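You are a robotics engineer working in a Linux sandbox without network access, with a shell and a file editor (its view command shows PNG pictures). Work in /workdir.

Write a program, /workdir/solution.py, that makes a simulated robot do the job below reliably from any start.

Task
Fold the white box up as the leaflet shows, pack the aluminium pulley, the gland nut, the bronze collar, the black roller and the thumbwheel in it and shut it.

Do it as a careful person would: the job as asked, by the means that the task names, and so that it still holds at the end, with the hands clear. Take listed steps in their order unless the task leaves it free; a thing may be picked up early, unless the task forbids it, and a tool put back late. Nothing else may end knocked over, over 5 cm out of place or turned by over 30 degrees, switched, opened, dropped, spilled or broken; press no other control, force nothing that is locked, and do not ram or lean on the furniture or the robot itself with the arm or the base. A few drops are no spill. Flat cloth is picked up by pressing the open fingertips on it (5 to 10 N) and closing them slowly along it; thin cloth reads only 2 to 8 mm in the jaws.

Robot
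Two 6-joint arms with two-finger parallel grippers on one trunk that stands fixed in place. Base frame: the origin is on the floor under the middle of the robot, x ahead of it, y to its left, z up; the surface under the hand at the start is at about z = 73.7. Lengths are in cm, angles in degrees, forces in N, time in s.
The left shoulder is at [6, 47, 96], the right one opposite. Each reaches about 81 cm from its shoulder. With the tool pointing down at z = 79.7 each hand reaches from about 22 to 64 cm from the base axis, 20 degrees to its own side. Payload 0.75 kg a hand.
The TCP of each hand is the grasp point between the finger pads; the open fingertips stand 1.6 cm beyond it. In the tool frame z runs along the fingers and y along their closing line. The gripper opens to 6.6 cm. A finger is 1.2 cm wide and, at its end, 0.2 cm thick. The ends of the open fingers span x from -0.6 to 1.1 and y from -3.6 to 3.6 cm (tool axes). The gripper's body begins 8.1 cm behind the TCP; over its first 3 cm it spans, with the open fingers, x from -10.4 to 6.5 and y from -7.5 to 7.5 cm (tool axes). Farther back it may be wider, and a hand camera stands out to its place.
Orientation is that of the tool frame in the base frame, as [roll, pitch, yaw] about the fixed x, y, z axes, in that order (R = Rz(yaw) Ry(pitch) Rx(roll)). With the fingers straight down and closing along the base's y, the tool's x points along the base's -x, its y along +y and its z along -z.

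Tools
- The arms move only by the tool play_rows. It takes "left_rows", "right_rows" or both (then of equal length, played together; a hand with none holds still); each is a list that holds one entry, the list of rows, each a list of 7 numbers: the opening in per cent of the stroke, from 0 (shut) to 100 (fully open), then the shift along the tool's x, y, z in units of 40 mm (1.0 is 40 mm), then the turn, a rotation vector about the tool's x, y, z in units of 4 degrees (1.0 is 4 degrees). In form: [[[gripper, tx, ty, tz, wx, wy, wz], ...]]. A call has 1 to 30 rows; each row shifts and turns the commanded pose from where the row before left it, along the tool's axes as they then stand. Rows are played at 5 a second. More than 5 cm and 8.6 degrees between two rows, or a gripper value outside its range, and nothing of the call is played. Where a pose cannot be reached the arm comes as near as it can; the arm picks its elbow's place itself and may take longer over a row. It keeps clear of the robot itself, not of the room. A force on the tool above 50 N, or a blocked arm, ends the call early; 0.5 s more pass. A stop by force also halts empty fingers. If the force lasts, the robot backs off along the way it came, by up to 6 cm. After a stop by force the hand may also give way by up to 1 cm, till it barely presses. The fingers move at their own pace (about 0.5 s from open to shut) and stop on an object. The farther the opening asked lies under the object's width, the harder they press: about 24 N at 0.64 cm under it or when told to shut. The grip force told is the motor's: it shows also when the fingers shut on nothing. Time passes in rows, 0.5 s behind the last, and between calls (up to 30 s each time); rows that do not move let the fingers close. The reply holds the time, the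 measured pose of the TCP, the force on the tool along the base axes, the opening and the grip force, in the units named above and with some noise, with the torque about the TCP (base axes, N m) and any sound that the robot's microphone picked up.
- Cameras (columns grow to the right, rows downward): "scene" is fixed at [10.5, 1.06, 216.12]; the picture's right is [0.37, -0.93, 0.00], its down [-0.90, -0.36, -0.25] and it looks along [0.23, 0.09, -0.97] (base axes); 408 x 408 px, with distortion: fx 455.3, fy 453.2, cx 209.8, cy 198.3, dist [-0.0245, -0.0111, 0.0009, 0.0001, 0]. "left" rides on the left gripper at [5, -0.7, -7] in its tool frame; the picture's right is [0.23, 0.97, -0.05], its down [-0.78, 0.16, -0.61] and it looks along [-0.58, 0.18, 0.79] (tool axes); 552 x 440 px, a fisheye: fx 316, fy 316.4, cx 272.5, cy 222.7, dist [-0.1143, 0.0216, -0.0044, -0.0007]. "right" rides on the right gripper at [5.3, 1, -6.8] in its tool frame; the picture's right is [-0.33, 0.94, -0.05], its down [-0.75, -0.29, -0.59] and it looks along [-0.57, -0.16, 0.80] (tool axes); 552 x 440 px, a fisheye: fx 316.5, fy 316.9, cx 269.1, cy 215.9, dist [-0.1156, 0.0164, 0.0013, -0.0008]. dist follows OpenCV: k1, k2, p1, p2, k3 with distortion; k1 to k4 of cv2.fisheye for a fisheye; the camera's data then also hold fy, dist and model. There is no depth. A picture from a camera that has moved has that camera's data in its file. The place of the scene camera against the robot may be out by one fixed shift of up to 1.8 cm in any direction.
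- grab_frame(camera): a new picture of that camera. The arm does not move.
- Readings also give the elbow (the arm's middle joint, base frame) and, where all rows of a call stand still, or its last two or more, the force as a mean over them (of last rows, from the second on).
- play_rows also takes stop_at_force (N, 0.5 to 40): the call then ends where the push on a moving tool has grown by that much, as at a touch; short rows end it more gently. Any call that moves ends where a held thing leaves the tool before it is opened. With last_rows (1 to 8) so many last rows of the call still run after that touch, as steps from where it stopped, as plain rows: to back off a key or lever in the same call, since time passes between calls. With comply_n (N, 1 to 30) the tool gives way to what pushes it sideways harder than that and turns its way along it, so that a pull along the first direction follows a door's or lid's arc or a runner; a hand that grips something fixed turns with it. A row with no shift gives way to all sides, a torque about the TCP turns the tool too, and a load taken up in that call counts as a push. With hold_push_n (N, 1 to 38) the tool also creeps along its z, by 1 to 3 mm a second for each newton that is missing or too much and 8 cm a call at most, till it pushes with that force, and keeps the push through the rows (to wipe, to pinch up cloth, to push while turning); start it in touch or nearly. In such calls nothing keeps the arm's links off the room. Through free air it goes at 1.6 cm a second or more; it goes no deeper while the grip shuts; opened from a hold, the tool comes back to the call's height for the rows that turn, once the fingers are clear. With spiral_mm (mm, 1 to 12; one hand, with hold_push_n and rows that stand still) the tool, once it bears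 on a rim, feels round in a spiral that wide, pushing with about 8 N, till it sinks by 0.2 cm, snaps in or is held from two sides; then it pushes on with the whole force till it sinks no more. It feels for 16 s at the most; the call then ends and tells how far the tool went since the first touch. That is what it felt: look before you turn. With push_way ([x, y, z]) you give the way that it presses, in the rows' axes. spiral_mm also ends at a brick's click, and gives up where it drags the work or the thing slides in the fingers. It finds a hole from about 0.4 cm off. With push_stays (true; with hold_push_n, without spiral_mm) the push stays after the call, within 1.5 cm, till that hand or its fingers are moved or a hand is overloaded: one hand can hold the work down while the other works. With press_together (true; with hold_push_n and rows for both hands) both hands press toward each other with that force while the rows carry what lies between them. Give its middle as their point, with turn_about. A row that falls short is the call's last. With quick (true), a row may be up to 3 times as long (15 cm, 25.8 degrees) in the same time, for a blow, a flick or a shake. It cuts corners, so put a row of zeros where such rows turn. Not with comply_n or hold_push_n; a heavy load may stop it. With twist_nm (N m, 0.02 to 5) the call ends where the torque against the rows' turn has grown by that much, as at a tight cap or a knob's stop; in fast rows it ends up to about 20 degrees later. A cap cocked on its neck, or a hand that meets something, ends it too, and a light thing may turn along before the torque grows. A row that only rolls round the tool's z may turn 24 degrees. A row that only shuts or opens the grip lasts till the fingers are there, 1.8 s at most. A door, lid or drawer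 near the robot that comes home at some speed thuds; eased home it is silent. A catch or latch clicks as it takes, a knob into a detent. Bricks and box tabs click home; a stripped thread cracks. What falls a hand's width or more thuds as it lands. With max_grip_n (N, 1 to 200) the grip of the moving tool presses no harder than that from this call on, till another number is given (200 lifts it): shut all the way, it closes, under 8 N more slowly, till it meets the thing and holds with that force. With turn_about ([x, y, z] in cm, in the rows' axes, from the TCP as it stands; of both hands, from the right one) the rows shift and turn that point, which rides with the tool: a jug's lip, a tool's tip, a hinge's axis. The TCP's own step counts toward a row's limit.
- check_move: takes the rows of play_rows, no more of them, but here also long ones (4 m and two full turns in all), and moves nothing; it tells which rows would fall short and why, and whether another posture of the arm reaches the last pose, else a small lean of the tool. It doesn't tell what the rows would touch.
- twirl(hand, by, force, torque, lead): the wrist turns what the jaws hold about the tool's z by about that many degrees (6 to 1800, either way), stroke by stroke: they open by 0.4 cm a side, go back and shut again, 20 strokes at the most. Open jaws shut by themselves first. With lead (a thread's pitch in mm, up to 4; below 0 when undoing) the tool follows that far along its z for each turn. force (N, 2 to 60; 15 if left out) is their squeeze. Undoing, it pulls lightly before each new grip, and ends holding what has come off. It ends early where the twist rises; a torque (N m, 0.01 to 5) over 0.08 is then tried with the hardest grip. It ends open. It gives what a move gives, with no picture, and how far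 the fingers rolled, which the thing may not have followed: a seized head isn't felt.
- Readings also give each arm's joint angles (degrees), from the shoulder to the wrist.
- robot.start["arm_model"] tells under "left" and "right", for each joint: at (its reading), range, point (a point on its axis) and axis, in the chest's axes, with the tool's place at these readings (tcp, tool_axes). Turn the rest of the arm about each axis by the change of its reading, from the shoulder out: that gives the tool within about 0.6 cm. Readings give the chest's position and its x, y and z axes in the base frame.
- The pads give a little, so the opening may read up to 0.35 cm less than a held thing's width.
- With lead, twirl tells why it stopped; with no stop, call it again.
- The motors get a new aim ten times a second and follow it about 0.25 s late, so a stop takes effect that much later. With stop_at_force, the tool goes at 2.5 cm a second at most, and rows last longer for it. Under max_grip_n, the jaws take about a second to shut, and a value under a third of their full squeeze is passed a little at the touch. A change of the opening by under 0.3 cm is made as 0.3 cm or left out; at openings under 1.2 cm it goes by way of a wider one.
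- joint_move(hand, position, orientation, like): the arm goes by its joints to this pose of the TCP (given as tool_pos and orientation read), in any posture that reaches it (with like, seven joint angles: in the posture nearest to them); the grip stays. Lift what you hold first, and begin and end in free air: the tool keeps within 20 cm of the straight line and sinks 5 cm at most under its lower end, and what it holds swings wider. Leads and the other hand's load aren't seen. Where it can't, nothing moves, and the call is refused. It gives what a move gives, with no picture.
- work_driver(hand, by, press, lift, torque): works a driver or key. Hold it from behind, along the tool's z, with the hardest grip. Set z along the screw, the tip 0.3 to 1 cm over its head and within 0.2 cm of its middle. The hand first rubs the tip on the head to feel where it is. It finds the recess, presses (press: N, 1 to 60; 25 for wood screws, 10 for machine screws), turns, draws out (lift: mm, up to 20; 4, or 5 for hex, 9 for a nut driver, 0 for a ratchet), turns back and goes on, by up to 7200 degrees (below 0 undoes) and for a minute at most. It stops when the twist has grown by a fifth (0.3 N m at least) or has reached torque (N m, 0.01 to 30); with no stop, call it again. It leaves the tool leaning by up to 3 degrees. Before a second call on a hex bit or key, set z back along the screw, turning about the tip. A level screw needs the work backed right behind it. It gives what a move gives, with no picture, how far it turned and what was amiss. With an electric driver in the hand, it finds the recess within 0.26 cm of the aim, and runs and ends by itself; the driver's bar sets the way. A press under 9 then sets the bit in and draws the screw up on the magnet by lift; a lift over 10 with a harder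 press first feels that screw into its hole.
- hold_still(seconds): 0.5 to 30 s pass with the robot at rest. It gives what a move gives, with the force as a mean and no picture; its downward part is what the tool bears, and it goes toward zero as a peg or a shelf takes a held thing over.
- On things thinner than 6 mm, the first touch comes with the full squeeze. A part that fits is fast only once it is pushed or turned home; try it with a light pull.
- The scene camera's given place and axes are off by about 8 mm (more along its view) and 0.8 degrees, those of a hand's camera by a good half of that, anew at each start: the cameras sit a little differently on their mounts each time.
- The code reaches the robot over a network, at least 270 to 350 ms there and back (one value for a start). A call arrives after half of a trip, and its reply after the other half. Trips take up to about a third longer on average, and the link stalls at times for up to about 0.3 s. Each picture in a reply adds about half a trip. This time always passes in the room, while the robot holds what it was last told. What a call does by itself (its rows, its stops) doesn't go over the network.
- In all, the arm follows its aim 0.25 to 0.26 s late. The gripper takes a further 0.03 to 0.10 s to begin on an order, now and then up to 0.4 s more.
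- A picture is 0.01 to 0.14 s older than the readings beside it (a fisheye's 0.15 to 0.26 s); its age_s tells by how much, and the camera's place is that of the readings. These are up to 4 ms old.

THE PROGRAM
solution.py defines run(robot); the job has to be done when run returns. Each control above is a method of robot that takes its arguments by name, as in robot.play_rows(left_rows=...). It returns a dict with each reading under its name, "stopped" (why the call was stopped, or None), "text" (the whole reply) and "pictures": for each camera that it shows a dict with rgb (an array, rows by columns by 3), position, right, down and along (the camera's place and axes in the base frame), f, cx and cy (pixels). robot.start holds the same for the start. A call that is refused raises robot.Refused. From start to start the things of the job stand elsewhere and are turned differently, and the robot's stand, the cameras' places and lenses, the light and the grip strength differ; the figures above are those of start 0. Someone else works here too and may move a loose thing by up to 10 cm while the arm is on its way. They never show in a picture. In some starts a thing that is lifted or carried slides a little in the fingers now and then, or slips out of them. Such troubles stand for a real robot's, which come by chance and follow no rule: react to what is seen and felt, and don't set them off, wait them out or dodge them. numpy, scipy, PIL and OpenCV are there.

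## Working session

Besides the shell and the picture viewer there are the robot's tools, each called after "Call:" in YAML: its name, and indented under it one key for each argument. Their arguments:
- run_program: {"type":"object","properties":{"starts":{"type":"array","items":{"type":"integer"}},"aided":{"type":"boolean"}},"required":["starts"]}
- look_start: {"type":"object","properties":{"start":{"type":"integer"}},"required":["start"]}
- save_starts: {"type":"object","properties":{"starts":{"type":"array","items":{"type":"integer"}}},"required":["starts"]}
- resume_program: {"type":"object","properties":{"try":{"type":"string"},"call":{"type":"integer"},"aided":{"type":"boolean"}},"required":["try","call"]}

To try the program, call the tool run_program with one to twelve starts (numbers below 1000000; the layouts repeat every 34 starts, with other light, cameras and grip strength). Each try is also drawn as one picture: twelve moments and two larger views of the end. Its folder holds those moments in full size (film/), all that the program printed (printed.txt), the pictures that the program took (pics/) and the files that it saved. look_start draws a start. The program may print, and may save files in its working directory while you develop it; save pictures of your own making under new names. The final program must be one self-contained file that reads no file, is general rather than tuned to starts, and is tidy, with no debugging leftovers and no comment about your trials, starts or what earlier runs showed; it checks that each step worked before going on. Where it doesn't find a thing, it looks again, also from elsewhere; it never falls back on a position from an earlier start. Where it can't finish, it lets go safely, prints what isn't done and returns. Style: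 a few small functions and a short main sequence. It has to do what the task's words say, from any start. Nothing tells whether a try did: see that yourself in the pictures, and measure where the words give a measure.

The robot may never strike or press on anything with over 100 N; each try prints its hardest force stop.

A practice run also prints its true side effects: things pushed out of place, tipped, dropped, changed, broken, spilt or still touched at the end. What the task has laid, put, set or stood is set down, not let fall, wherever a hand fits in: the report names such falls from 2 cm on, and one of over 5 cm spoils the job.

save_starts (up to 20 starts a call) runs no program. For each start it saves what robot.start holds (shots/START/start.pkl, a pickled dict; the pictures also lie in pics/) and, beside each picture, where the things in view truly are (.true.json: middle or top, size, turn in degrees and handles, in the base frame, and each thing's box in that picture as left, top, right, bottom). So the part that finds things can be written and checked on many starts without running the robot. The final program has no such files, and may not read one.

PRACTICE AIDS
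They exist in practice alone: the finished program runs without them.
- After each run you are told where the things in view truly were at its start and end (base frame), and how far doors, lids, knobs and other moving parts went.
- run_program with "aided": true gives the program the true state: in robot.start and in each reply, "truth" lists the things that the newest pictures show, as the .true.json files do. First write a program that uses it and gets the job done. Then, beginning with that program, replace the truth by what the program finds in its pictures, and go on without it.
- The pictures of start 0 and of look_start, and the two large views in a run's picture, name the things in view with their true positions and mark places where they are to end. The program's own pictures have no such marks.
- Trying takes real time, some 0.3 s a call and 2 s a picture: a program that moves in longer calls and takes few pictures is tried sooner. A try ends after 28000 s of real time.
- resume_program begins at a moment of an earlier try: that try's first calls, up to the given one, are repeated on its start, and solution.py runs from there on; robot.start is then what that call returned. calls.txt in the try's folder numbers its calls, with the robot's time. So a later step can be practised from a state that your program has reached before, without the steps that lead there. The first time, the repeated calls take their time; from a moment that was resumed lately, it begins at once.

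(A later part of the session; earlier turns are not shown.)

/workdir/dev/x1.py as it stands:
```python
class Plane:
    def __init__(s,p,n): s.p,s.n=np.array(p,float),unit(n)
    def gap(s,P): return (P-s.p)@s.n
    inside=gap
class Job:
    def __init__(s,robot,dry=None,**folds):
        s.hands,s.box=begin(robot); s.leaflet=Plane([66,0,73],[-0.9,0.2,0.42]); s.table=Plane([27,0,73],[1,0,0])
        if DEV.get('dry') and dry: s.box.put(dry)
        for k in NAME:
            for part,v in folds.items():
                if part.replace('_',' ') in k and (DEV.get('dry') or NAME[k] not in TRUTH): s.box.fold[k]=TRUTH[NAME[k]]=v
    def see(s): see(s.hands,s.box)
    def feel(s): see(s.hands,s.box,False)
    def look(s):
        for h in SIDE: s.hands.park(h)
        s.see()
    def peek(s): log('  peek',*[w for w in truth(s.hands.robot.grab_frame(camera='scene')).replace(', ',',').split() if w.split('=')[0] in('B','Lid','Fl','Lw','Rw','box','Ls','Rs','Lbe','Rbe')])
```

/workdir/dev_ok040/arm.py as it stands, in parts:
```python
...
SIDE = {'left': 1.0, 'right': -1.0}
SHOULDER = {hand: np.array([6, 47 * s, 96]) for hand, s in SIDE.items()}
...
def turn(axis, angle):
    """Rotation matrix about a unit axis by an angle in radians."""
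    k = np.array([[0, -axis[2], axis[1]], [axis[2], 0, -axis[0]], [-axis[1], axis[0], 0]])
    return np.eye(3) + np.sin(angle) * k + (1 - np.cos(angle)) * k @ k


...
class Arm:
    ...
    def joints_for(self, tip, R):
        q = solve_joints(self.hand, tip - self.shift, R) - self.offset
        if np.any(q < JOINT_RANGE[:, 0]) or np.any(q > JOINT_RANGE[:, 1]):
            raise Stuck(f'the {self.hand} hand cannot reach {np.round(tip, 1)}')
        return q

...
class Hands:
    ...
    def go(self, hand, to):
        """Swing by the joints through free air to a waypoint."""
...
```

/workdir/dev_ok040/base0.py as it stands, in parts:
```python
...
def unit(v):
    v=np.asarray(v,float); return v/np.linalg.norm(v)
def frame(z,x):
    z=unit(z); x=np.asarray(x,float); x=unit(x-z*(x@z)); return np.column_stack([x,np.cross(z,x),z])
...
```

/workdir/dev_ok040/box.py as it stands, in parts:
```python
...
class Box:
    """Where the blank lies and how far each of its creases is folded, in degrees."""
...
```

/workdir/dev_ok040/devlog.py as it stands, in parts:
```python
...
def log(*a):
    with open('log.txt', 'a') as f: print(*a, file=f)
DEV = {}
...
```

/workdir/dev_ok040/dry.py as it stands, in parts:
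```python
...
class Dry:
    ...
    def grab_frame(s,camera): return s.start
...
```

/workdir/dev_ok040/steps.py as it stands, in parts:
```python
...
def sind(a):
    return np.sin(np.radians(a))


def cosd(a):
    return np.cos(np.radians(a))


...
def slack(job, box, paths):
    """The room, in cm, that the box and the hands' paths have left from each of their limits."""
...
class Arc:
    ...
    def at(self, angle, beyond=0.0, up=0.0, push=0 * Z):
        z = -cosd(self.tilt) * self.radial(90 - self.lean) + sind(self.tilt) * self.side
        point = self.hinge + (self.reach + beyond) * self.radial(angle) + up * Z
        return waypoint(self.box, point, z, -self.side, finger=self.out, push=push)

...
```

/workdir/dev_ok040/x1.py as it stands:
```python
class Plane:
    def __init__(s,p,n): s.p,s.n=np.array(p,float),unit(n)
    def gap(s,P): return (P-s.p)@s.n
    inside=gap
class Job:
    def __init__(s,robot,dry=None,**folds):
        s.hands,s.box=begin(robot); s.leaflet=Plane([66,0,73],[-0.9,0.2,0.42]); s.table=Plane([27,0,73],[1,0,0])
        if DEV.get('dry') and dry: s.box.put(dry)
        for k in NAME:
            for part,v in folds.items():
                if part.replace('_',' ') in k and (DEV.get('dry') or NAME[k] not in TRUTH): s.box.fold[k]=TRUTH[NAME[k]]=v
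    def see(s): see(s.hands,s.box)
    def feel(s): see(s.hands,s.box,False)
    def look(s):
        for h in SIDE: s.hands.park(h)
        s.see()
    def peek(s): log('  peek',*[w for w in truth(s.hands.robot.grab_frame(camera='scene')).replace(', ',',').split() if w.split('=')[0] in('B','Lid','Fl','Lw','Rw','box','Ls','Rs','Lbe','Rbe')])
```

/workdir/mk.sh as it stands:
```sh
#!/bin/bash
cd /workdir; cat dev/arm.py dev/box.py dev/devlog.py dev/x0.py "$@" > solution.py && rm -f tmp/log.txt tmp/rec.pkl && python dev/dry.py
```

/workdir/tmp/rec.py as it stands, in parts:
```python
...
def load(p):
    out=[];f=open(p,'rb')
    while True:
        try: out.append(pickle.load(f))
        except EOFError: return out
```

```bash
cd /workdir && cat tmp/t2.py; cat dev/e2.py | head -50; ls runs | tail -5; ls runs/005_start10 runs/005_start10/pics | head -30; python -c "
import pickle
s=pickle.load(open('shots/10/start.pkl','rb'))
print(s.keys())
for k,p in s['pictures'].items(): print(k,{a:(b if a!='rgb' else b.shape) for a,b in p.items()})
"; cat shots/10/pics/000_scene.true.json | head -c 3000
```

```text
from L import *
out=pickle.load(open('tmp/fits.pkl','rb'))
def chain(h,q):
    s=SIGN[h]; R1=rz(s*q[0]); R2=R1@ry(q[1]); p1=shoulder(h); p2=p1+R2@UP; R3=R2@ry(q[2]-np.pi/2); p3=p2+R3[:,0]*FORE; R4=R3@rx(s*q[3]); R5=R4@ry(q[4]); R6=R5@rx(s*q[5])
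    ax=np.array([[0,0,s],R1[:,1],R1[:,1],s*R3[:,0],R4[:,1],s*R5[:,0]]); pt=np.array([p1,p1,p2,p3,p3,p3])
    return ax,pt,p3+R6[:,0]*HAND,R6@TOOL
def grav(h,q):
    ax,pt,p,R=chain(h,q)
    ms=[(1,0.79,pt[1]+(pt[2]-pt[1])*0.69),(2,0.32,pt[2]+(pt[3]-pt[2])*.35),(2,0.41,pt[2]+(pt[3]-pt[2])*.84),(4,0.115,pt[3]+R[:,2]*4.7),(5,0.6,p+R@[-2.0,0,-9.5])]
    t=np.zeros(6)
    for k,m,c in ms:
        for j in range(k+1): t[j]+=ax[j]@np.cross((c-pt[j])/100,[0,0,-9.81*m])
    return t
if __name__=='__main__':
  for mode in ('off','comp','comp+sign','comp+sign+dir','comp+sign+base'):
   print(mode)
   for s in (0,2,10):
    box=pickle.load(open(f'runs/005_start{s}/log.pkl','rb'))[0]; c=np.array(box['centre'])
    for h in SIGN:
        D=[]
        for o in out:
            if o[0]==s and o[1]==h and o[7]>0.75*o[8] and o[7]>80 and o[9][:3].max()<0.15:
                p,R=pose(o[2],h); cam=Cam(o[4]); q=ik(h,p,R); q=q if q is not None else joints(o[2],h)
                D.append((q,R.T@(cam.p-p),R.T@cam.R,o[5],o[6],grav(h,q),np.sign(ik(h,*o[3])-q)))
        def res(x,raw=False):
            r=[]
            for q,cp,cR,tp,tR,g,dr in D:
                dq=x[:6].copy()
                if 'comp' in mode: dq+=x[13:19]*g
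                if 'sign' in mode: dq+=x[19:25]*np.tanh(g/0.05)*[0,0,0,1,1,1]
                if 'dir' in mode: dq+=x[25:31]*dr
                p,R=fk(h,q+np.radians(dq)); Y=rz(np.radians(x[12]))
                if 'base' in mode: p=p+x[25:28]
                Rc=R@Rot.from_rotvec(np.radians(x[9:12])).as_matrix()@cR; pc=p+R@(cp+x[6:9])
                v=cR.T@-cp*1.8
                r.append(np.r_[(Y@(tp+tR@v-c)+c-pc-Rc@v)/0.05,np.degrees(Rot.from_matrix(Y@tR@Rc.T).as_rotvec())/0.15])
            if raw: return np.array(r)*([.05]*3+[.15]*3)
            return np.r_[np.ravel(r),x[:6]/2,x[6:9]/.3,x[9:12]/.3,x[12]/.3,x[13:]/2]
        x=least_squares(res,np.zeros(31)).x
        print(s,h[0],len(D),'rms',np.sqrt((res(x,1)**2).mean(0)),*((x[:6],x[6:9],x[9:12],'\n      ',x[13:19],x[22:25],x[25:]) if mode in('comp+sign+base',) else ()))
def aim(h,p,tilt,side,roll):
    d=np.asarray(p,float)-shoulder(h); az=np.arctan2(d[1],d[0])
    return rz(az)@rx(np.radians(side))@ry(-np.radians(tilt))@DOWN@rz(np.radians(roll))
def jgo(b,h,p,R,g=None):
    g=b.g[h] if g is None else g
    q0=ik(h,*b.cmd[h]); q1=ik(h,p,R)
    n=int(max(2,np.ceil(np.abs(q1-q0).sum()/np.radians(8)*0.7)))
    while True:
        save=b.cmd[h]; rows=[]
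        for i in range(1,n+1): rows+=b.rows(h,*fk(h,q0+(q1-q0)*i/n),1,g)
        a=np.array(rows)
        if np.linalg.norm(a[:,1:4],axis=1).max()<1.2 and np.linalg.norm(a[:,4:],axis=1).max()<2.1: break
        b.cmd[h]=save; n+=2
    rows+=[[g,0,0,0,0,0,0]]*2
    for k in range(0,len(rows),30): b.last=b.r.play_rows(**{h+'_rows':[rows[k:k+30]]})
    pm,Rm=pose(b.last,h)
    print(h,'t',b.last['time_s'],'cmd',p,'err',pm-p,np.degrees(Rot.from_matrix(Rm@R.T).as_rotvec()),'F',b.last[h+'_ft_force'],b.last['stopped'])
def run(robot):
    b=Bot(robot); log=[]
    box=[t for t in robot.start['truth'] if t['name']=='white box'][0]; c=np.array(box['centre'])
    park={h:(np.array([32,-42*SIGN[h],104.]),DOWN) for h in SIGN}
    for h in SIGN:
        r=robot.joint_move(hand=h,position=list(park[h][0]),orientation=[180,0,180]); b.cmd[h]=park[h]
        print(pose(r,h)[0],r[h+'_orientation'])
    log.append(('scene',None,None,robot.grab_frame(camera='scene')['pictures']['scene']))
    rng=np.random.default_rng(1)
    for h in SIGN:
        k=0
        while k<18:
            p=c+[rng.uniform(-10,8),rng.uniform(-10,14),rng.uniform(9,22)]
            R=aim(h,p,rng.uniform(0,60),rng.uniform(-30,30),rng.uniform(-130,130))
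            q=ik(h,p,R)
            if q is None or abs(q[5])>2.9 or q[4]<0.3 or abs(q[3])>1.5 or q[2]<0.5: continue
            al=R@[-0.58,0,0.8]; o=p+R@[5,0,-7]
            if al[2]>-0.5: continue
            g=o+al*(c[2]-o[2])/al[2]
            if np.linalg.norm(g-c)>14: continue
            q0=ik(h,*b.cmd[h])
            if min(fk(h,q0+(q-q0)*t)[0][2] for t in np.linspace(0,1,10))<c[2]+6: continue
            jgo(b,h,p,R,[100,100,0,50][k%4]); k+=1
            log.append((h,{a:v for a,v in b.last.items() if a not in('truth','text')},b.cmd[h],robot.grab_frame(camera=h)['pictures'][h]))
        jgo(b,h,*park[h])
    pickle.dump((box,log),open('log.pkl','wb'))
036_start10
037_start10
038_start10
039_start10
040_start10
runs/005_start10:
calls.txt
film
film.png
log.pkl
pics
printed.txt
solution.py

runs/005_start10/pics:
000_left.json
000_left.png
000_right.json
000_right.png
000_scene.json
000_scene.png
003_scene.json
003_scene.png
005_left.json
005_left.png
009_left.json
009_left.png
012_left.json
012_left.png
015_left.json
015_left.png
018_left.json
018_left.png
021_left.json
021_left.png
dict_keys(['stopped', 'text', 'time_s', 'left_tool_pos', 'left_orientation', 'left_ft_force', 'left_wrist_torque', 'left_width', 'left_grip_force', 'left_joint angles', 'left_elbow', 'right_tool_pos', 'right_orientation', 'right_ft_force', 'right_wrist_torque', 'right_width', 'right_grip_force', 'right_joint angles', 'right_elbow', 'chest position', 'chest axes', 'pictures', 'arm_model'])
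scene {'position': array([  1.77,   8.56, 210.58]), 'right': array([-0.0557, -0.9984,  0.    ]), 'down': array([-0.9597,  0.0536, -0.2759]), 'along': array([ 0.2754, -0.0154, -0.9612]), 'f': 475.5, 'cx': 200.7, 'cy': 197.5, 'fy': 476.0, 'dist': array([-0.0435,  0.0165, -0.0007, -0.0017,  0.    ]), 'model': 'radial', 'age_s': 0.021, 'rgb': (408, 408, 3)}
right {'position': array([ 28.42, -10.56, 106.56]), 'right': array([0.2432, 0.9685, 0.0532]), 'down': array([ 0.7333, -0.2194,  0.6436]), 'along': array([ 0.635 , -0.1176, -0.7635]), 'f': 315.3, 'cx': 276.2, 'cy': 223.0, 'fy': 315.7, 'dist': array([-0.0484,  0.0213, -0.0032, -0.0007]), 'model': 'fisheye', 'age_s': 0.241, 'rgb': (440, 552, 3)}
left {'position': array([ 27.87,  12.74, 111.95]), 'right': array([-0.2903,  0.9568, -0.0184]), 'down': array([0.7652, 0.2436, 0.596 ]), 'along': array([ 0.5747,  0.159 , -0.8028]), 'f': 327.4, 'cx': 275.6, 'cy': 223.4, 'fy': 327.9, 'dist': array([-0.1105,  0.0079, -0.0024, -0.0003]), 'model': 'fisheye', 'age_s': 0.22, 'rgb': (440, 552, 3)}
{"time_s": 0.0, "things": [{"name": "white box", "centre": [43.3, 2.2, 73.2], "size": [20.3, 16.3, 0.3], "yaw": 0.0, "tilt": 0, "foot_top_z": [73.1, 73.4], "box": [178, 162, 236, 229]}, {"name": "aluminium pulley", "centre": [31.8, 33.6, 74.0], "size": [5.0, 5.0, 1.8], "yaw": -11.0, "tilt": 0, "foot_top_z": [73.1, 74.9], "box": [93, 230, 110, 246]}, {"name": "white box inside", "top": [43.3, 2.4, 73.4], "size": [17.6, 12.6], "yaw": 0.0}, {"name": "gland nut", "centre": [35.7, -20.8, 74.0], "size": [3.4, 3.9, 1.8], "yaw": 179.0, "tilt": 0, "foot_top_z": [73.1, 74.9], "box": [278, 209, 292, 222]}, {"name": "bronze collar", "centre": [32.6, 43.3, 74.1], "size": [3.8, 3.8, 2.0], "yaw": -45.0, "tilt": 0, "foot_top_z": [73.1, 75.1]}, {"name": "black roller",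 "centre": [51.7, -25.6, 74.0], "size": [4.2, 4.2, 1.8], "yaw": 5.0, "tilt": 0, "foot_top_z": [73.1, 74.9], "box": [289, 157, 303, 168]}, {"name": "thumbwheel", "centre": [51.8, -33.1, 73.9], "size": [3.6, 3.6, 1.7], "yaw": -58.0, "tilt": 0, "foot_top_z": [73.1, 74.8], "box": [313, 156, 326, 169]}, {"name": "white box left front ear", "centre": [30.5, -8.5, 73.2], "handles": [[31.5, -10.7, 73.2]], "moves": "turns", "axis": [-1.0, 0.01, 0.0], "pivot": [30.5, -5.5, 73.2], "now": -0.0, "shut_open": [90.0, 0.0], "box": [234, 227, 255, 244]}, {"name": "white box wall top", "centre": [43.2, -11.4, 73.2], "moves": "turns", "axis": [-1.0, 0.01, 0.0], "pivot": [43.2, -11.1, 73.2], "now": -0.0, "shut_open": [90.0, 0.0], "box": [248, 163, 255, 225]}, {"name": "white box inner wall", "centre": [43.2, -14.2, 73.2], "handles": [[43.2, -16.0, 73.2]], "moves": "turns", "axis": [-1.0, 0.01, 0.0], "pivot": [43.2, -11.7, 73.2], "now": -0.0, "shut_open": [90.0, 0.0], "box": [250, 163, 271, 225]}, {"name": "white box front wall", "centre": [43.2, -8.5, 73.2], "moves": "turns", "axis": [-1.0, 0.01, 0.0], "pivot": [43.3, -6.0, 73.2], "now": -0.0, "shut_open": [90.0, 0.0], "box": [231, 161, 253, 228]}, {"name": "white box left side", "centre": [30.6, 2.3, 73.2], "moves": "turns", "axis": [0.01, 1.0, 0.0], "pivot": [33.2, 2.3, 73.2], "now": 0.0, "shut_open": [90.0, 0.0], "box": [181, 227, 236, 246]}, {"name": "white box left back ear", "centre": [30.7, 13.0, 73.2], "handles": [[31.7, 15.2, 73.2]], "moves": "turns", "axis": [1.0, -0.01, 0.0], "pivot": [30.6, 10.1, 73.2], "now": 0.0, "shut_open": [90.0, 0.0], "box": [162, 230, 182, 246]}, {"name": "white box left lid wing", "centre": [31.8, 23.5, 73.2], "handles": [[30.3, 24.7, 73.2]], "moves": "turns", "axis": [0.01, 1.0, 0.0], "pivot": [33.7, 23.2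, 73.2], "now": 0.0, "shut_open": [90.0, 0.0], "box": [114, 229, 161, 244]}, {"name": "white box back wall", "centre": [43.4, 12.9, 73.2], "moves": "turns", "axis": [1.0, -0.01, 0.0], "pivot": [43.4, 10.4, 73.2], "now": -0.0, "shut_open": [90.0, 0.0], "box": [162, 165, 181, 230]}, {"name": "white box lid", "centre": [43.4, 23.1, 73.2], "moves": "turns", "axis": [1.0, -0.01, 0.0], "pivot": [43.4, 15.5, 73.2], "now": 0.0, "shut_open"
```

```bash
cd /workdir && python -c "
import pickle,numpy as np,cv2
rows=[]
for s in (10,11,14,30):
    st=pickle.load(open(f'shots/{s}/start.pkl','rb'))
    rows.append(np.hstack([cv2.resize(st['pictures'][k]['rgb'],(int(st['pictures'][k]['rgb'].shape[1]*360/st['pictures'][k]['rgb'].shape[0]),360)) for k in ('scene','left','right')]))
    print([st['pictures'][k]['rgb'].shape for k in ('scene','left','right')])
w=min(r.shape[1] for r in rows)
cv2.imwrite('tmp/v.png',np.vstack([r[:,:w] for r in rows])[...,::-1])
"
```

```text
[(408, 408, 3), (440, 552, 3), (440, 552, 3)]
[(408, 408, 3), (440, 552, 3), (440, 552, 3)]
[(408, 408, 3), (440, 552, 3), (440, 552, 3)]
[(408, 408, 3), (440, 552, 3), (440, 552, 3)]
```

View /workdir/tmp/v.png

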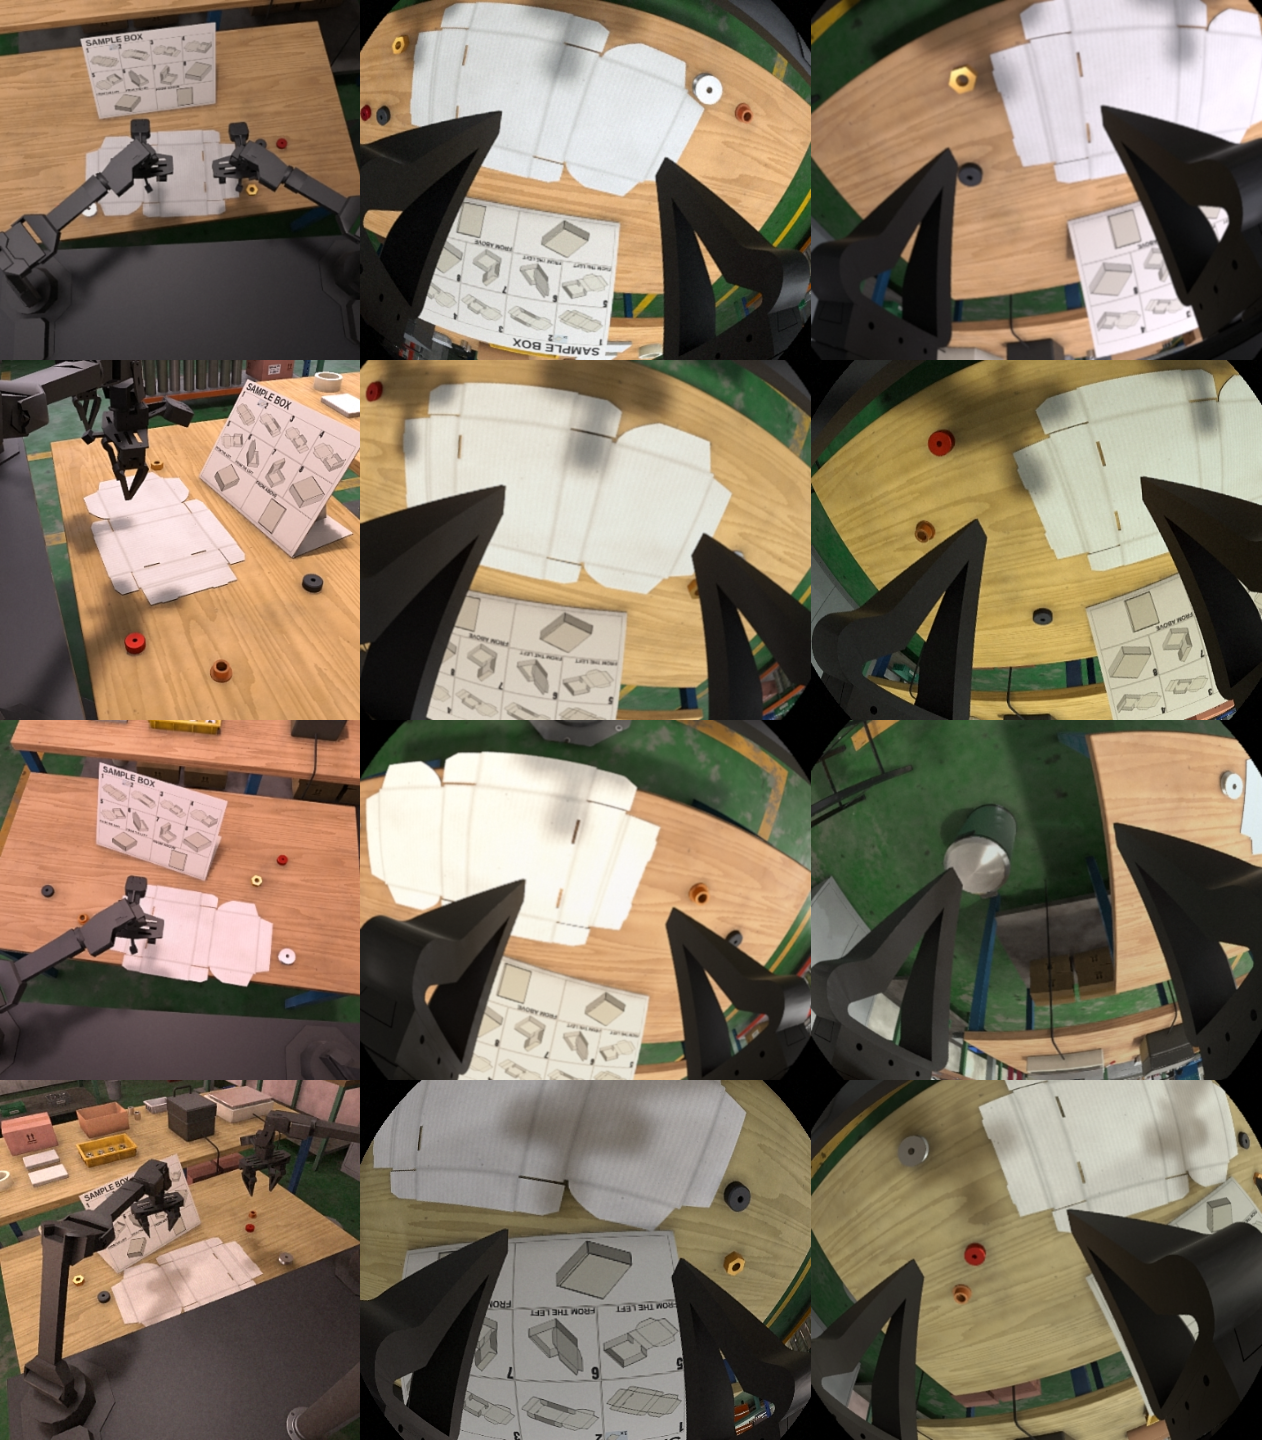

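```bash
cd /workdir
cat > tmp/a1.py <<'EOF'
import json,os,numpy as np,pickle,cv2,collections
D=collections.defaultdict(list)
for s in sorted(map(int,os.listdir('shots'))):
    T={}
    for c in('scene','left','right'):
        for t in json.load(open(f'shots/{s}/pics/000_{c}.true.json'))['things']: T[t['name']]=t
    for n,t in T.items():
        if 'white' not in n or n=='white box': D[n].append([*t['size'],t.get('tilt',0)])
    st=pickle.load(open(f'shots/{s}/start.pkl','rb'))
    o=[]
    for h in('left','right'):
        im=cv2.GaussianBlur(st['pictures'][h]['rgb'].astype(np.float32),(0,0),1)
        v=im[...,:2].max(2); sat=np.log((v+3)/(im[...,2]+3)); ok=v>0.55*np.percentile(v,90)
        thr=cv2.threshold(np.clip(sat[ok]*150+75,0,255).astype(np.uint8),0,255,cv2.THRESH_OTSU)[0]/150-.5
        a,b=ok&(sat<thr),ok&(sat>thr)
        o.append(f"card {np.median(sat[a]):5.2f} {np.median(v[a]):3.0f} wood {np.median(sat[b]):.2f} {np.median(v[b]):3.0f}")
    print(s,*o,np.round(st['left_tool_pos']),np.round(st['right_tool_pos']),T['white box']['centre'],T['white box']['yaw'])
for n,v in D.items(): print(n,len(v),np.min(v,0),np.max(v,0))
EOF
python tmp/a1.py
```

```text
0 card  0.13 222 wood 0.55 178 card -0.04 193 wood 0.37 131 [38. 18. 98.] [ 33. -14. 104.] [41.6, 4.1, 73.8] 7.0
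1 card  0.10 245 wood 0.54 231 card  0.11 189 wood 0.50 170 [ 28.   6. 107.] [ 36. -21. 105.] [33.2, -3.9, 74.5] -13.0
2 card  0.02 252 wood 0.56 215 card  0.11 203 wood 0.72 158 [ 29.   5. 104.] [ 36. -22.  99.] [43.5, -9.0, 73.6] 3.0
3 card  0.07 240 wood 0.45 187 card  0.17 255 wood 0.61 191 [ 35.   3. 102.] [ 45. -33.  97.] [43.1, -11.1, 74.4] -12.0
4 card  0.12 254 wood 0.59 241 card  0.12 170 wood 0.56 254 [ 34.  10. 104.] [ 31. -73. 101.] [46.2, -4.8, 73.2] 2.0
5 card  0.07 209 wood 0.64 185 card -0.02 204 wood 0.55 166 [ 43.  26. 100.] [ 33. -12. 104.] [44.8, 9.7, 73.8] 41.0
6 card  0.11 207 wood 0.47 172 card  0.13 197 wood 0.48 149 [ 35.   6. 101.] [ 36. -22. 104.] [45.9, -7.3, 75.0] -12.0
7 card  0.17 254 wood 0.58 200 card  0.12 235 wood 0.50 147 [ 28.   8. 105.] [ 37. -19. 101.] [46.7, -8.4, 75.0] 19.0
8 card  0.05 254 wood 0.70 222 card  0.16 255 wood 0.86 202 [ 36.  21. 102.] [34. -8. 97.] [42.7, 7.3, 74.7] -13.0
9 card  0.21 185 wood 0.60 156 card  0.18 217 wood 0.58 161 [35.  3. 98.] [ 44. -33.  99.] [40.4, -12.7, 73.2] 38.0
10 card  0.01 220 wood 0.58 208 card -0.00 231 wood 0.53 184 [ 33.  14. 105.] [ 33. -12. 100.] [43.3, 2.2, 73.2] 0.0
11 card  0.08 224 wood 0.62 204 card  0.12 204 wood 0.77 176 [ 32.  14. 102.] [ 34. -11.  99.] [44.0, 2.5, 73.7] 0.0
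12 card  0.11 236 wood 0.60 181 card  0.09 221 wood 0.67 154 [ 34.  11. 100.] [ 40. -20.  96.] [43.9, 9.1, 73.3] 173.0
13 card  0.09 194 wood 0.36 169 card  0.09 184 wood 0.46 149 [ 34.  10. 102.] [ 46. -31.  98.] [44.9, -10.0, 73.6] 39.0
14 card  0.08 249 wood 0.57 219 card  0.07 146 wood 0.49 208 [ 35.   6. 101.] [ 29. -75. 104.] [44.0, -3.3, 75.0] 174.0
15 card  0.06 254 wood 0.65 206 card  0.13 237 wood 0.61 162 [ 35.   3. 101.] [ 45. -32. 100.] [40.0, -10.8, 73.6] 0.0
16 card  0.05 245 wood 0.50 236 card  0.05 229 wood 0.62 189 [34. 11. 97.] [ 43. -25.  98.] [43.2, -6.0, 73.7] 29.0
17 card  0.03 238 wood 0.46 220 card -0.05 205 wood 0.44 174 [41.  9. 96.] [ 38. -17.  96.] [36.5, -3.3, 73.3] -16.0
18 card  0.11 190 wood 0.59 127 card  0.11 214 wood 0.61 135 [ 33.  12. 101.] [ 34. -25. 106.] [45.5, -8.2, 73.6] 14.0
19 card  0.04 253 wood 0.64 194 card  0.13 235 wood 0.70 154 [ 28.   8. 105.] [ 36. -21. 102.] [46.4, -6.6, 73.9] 15.0
20 card  0.00 255 wood 0.68 223 card  0.00 240 wood 0.65 169 [ 27.  11. 106.] [ 33. -13. 100.] [40.8, -1.2, 73.4] 6.0
21 card  0.11 238 wood 0.57 211 card  0.07 241 wood 0.53 184 [ 35.   6. 104.] [ 31. -16. 105.] [48.3, -3.2, 74.0] 3.0
22 card  0.13 207 wood 0.47 183 card  0.19 235 wood 0.58 176 [35.  2. 97.] [ 38. -31. 106.] [46.7, -14.0, 73.8] 24.0
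23 card  0.05 232 wood 0.40 181 card  0.00 254 wood 0.33 175 [35.  1. 98.] [ 43. -31.  97.] [38.5, -10.9, 73.3] 44.0
24 card  0.04 233 wood 0.37 174 card  0.09 213 wood 0.43 133 [ 28.   8. 106.] [ 36. -20.  98.] [47.5, -4.1, 74.3] 9.0
25 card -0.06 192 wood 0.60 163 card  0.08 196 wood 0.79 149 [ 33.  12. 101.] [ 43. -26. 101.] [44.1, -1.0, 73.2] 3.0
26 card  0.10 230 wood 0.54 202 card  0.03 193 wood 0.44 154 [ 32.  15. 102.] [ 34.  -9. 103.] [42.8, 2.3, 74.6] -8.0
27 card  0.15 213 wood 0.59 194 card  0.09 216 wood 0.49 177 [28. -4. 94.] [ 34. -44. 104.] [37.9, -6.2, 73.5] 164.0
28 card  0.12 180 wood 0.57 149 card -0.02 179 wood 0.49 129 [38. 17. 96.] [ 33. -12. 100.] [37.4, 3.2, 73.5] 35.0
29 card  0.03 252 wood 0.60 219 card -0.00 246 wood 0.54 196 [29. -4. 97.] [ 27. -36. 104.] [32.9, -18.2, 73.9] -11.0
30 card  0.04 149 wood 0.45 132 card  0.07 196 wood 0.46 152 [40. 10. 96.] [ 36. -21. 104.] [35.9, -4.0, 73.4] 1.0
31 card  0.09 246 wood 0.39 198 card  0.18 228 wood 0.54 176 [29. -2. 94.] [ 34. -32. 108.] [45.8, -13.9, 74.4] -155.0
32 card  0.02 214 wood 0.64 187 card  0.06 221 wood 0.70 176 [ 34.  25. 103.] [ 35.  -5. 100.] [44.4, 8.6, 74.2] 16.0
33 card -0.04 203 wood 0.28 184 card  0.05 196 wood 0.34 146 [ 34.  11. 102.] [ 33. -13. 101.] [36.2, -4.0, 73.9] -14.0
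34 card  0.01 251 wood 0.40 184 card  0.00 190 wood 0.36 129 [ 32.  14. 102.] [34. -9. 99.] [41.6, 4.1, 73.8] 7.0
35 card  0.01 213 wood 0.39 170 card  0.03 176 wood 0.34 125 [34.  7. 99.] [ 38. -23. 102.] [33.2, -3.9, 74.5] -13.0
36 card  0.08 243 wood 0.34 171 card  0.10 243 wood 0.42 156 [35.  6. 96.] [ 36. -21. 102.] [43.5, -9.0, 73.6] 3.0
68 card  0.12 209 wood 0.48 201 card  0.03 198 wood 0.43 178 [ 32.  16. 103.] [ 38. -18. 100.] [41.6, 4.1, 73.8] 7.0
69 card  0.12 232 wood 0.77 209 card  0.19 250 wood 0.83 202 [35.  5. 98.] [ 35. -22. 106.] [33.2, -3.9, 74.5] -13.0
102 card  0.03 215 wood 0.42 151 card -0.00 223 wood 0.38 139 [ 37.  20. 101.] [ 33. -13. 105.] [41.6, 4.1, 73.8] 7.0
white box 40 [20.3 16.3  0.3  0. ] [20.3 16.3  0.3  0. ]
aluminium pulley 40 [5.  5.  1.8 0. ] [5.  5.  1.8 0. ]
gland nut 40 [3.4 3.9 1.8 0. ] [3.4 3.9 1.8 0. ]
bronze collar 40 [3.8 3.8 2.  0. ] [3.8 3.8 2.  0. ]
black roller 40 [4.2 4.2 1.8 0. ] [4.2 4.2 1.8 0. ]
thumbwheel 40 [3.6 3.6 1.7 0. ] [3.6 3.6 1.7 0. ]
leaflet 1 [42.  19.3 26.5  0. ] [42.  19.3 26.5  0. ]
```

```bash
cd /workdir && cat > dev/e23.py <<'EOF'
SURVEY = [(28, 46, -3, 0), (42, 44, 15, 0), (40, 18, 28, 10), (29, 14, -8, 8), (33, 15, 6, 12)]
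def lookout(hand, x, y, ahead, inward):
    s = SIDE[hand]
    return dict(tip=np.array([x, s * y, 106.0]), R=frame([sind(ahead), -s * sind(inward), -1], -X))
def close_views(job, hand, n=8):
    rng, arm, box, found = np.random.default_rng(0), job.hands.arm[hand], job.box, []
    while len(found) < 60:
        target = box.at([rng.uniform(-5, 5), rng.uniform(-8, 22), 0])
        way = turn(Z, rng.uniform(-1, 1)) @ unit((target - SHOULDER[hand]) * [1, 1, 0])
        tilt = rng.uniform(5, 55)
        R = frame(way * sind(tilt) - Z * cosd(tilt), -way) @ turn(Z, rng.uniform(-2.3, 2.3))
        to = dict(tip=target - rng.uniform(15, 22) * R[:, 2], R=R)
        if slack(job, box, {hand: [to]})[17:].min() > 3:
            found.append((arm.joints_for(**to), to))
    chosen = [found[0]]
    while len(chosen) < n:
        chosen.append(max(found, key=lambda a: min(np.linalg.norm(a[0] - b[0]) for b in chosen)))
    return [to for q, to in sorted(chosen, key=lambda a: a[0][5])]
def main(robot):
    H = Hands(robot); DEV['quiet'] = 1
    T = {}
    def note(r):
        for t in r.get('truth') or []: T[t['name']] = t
    note(robot.start); data = []
    def shoot(h, to, kind):
        H.go(h, to); r = robot.grab_frame(camera=h); note(r)
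        data.append((h, kind, r['pictures'][h], H.arm[h].q.copy()))
    for h in SIDE: H.go(h, lookout(h, *SURVEY[0]))
    note(robot.grab_frame(camera='scene'))
    class J: pass
    job = J(); job.hands = H; b = T.get('white box', dict(centre=[33, -18, 73], yaw=0)); job.box = Box(b['centre'], np.radians(b['yaw']))
    job.leaflet = Plane([48, 0, 73], [-0.9, 0, 0.42]); job.table = Plane([0, 0, 73], [1, 0, 0])
    for h in SIDE:
        for v in SURVEY: shoot(h, lookout(h, *v), 'survey')
        for to in close_views(job, h): shoot(h, to, 'close')
        shoot(h, lookout(h, *SURVEY[-1]), 'again')
        H.go(h, lookout(h, *SURVEY[0]))
        shoot(h, lookout(h, *SURVEY[-1]), 'again')
        H.go(h, lookout(h, *SURVEY[0]))
    log('time', H.reply['time_s'])
    pickle.dump((robot.start, T, data), open('views.pkl', 'wb'))
EOF
time ./mk.sh dev/steps.py dev/x1.py dev/e23.py; cat tmp/log.txt
```

```text
ok 0
time 0
real	0m0.722s
user	0m0.765s
sys	0m0.064s
```

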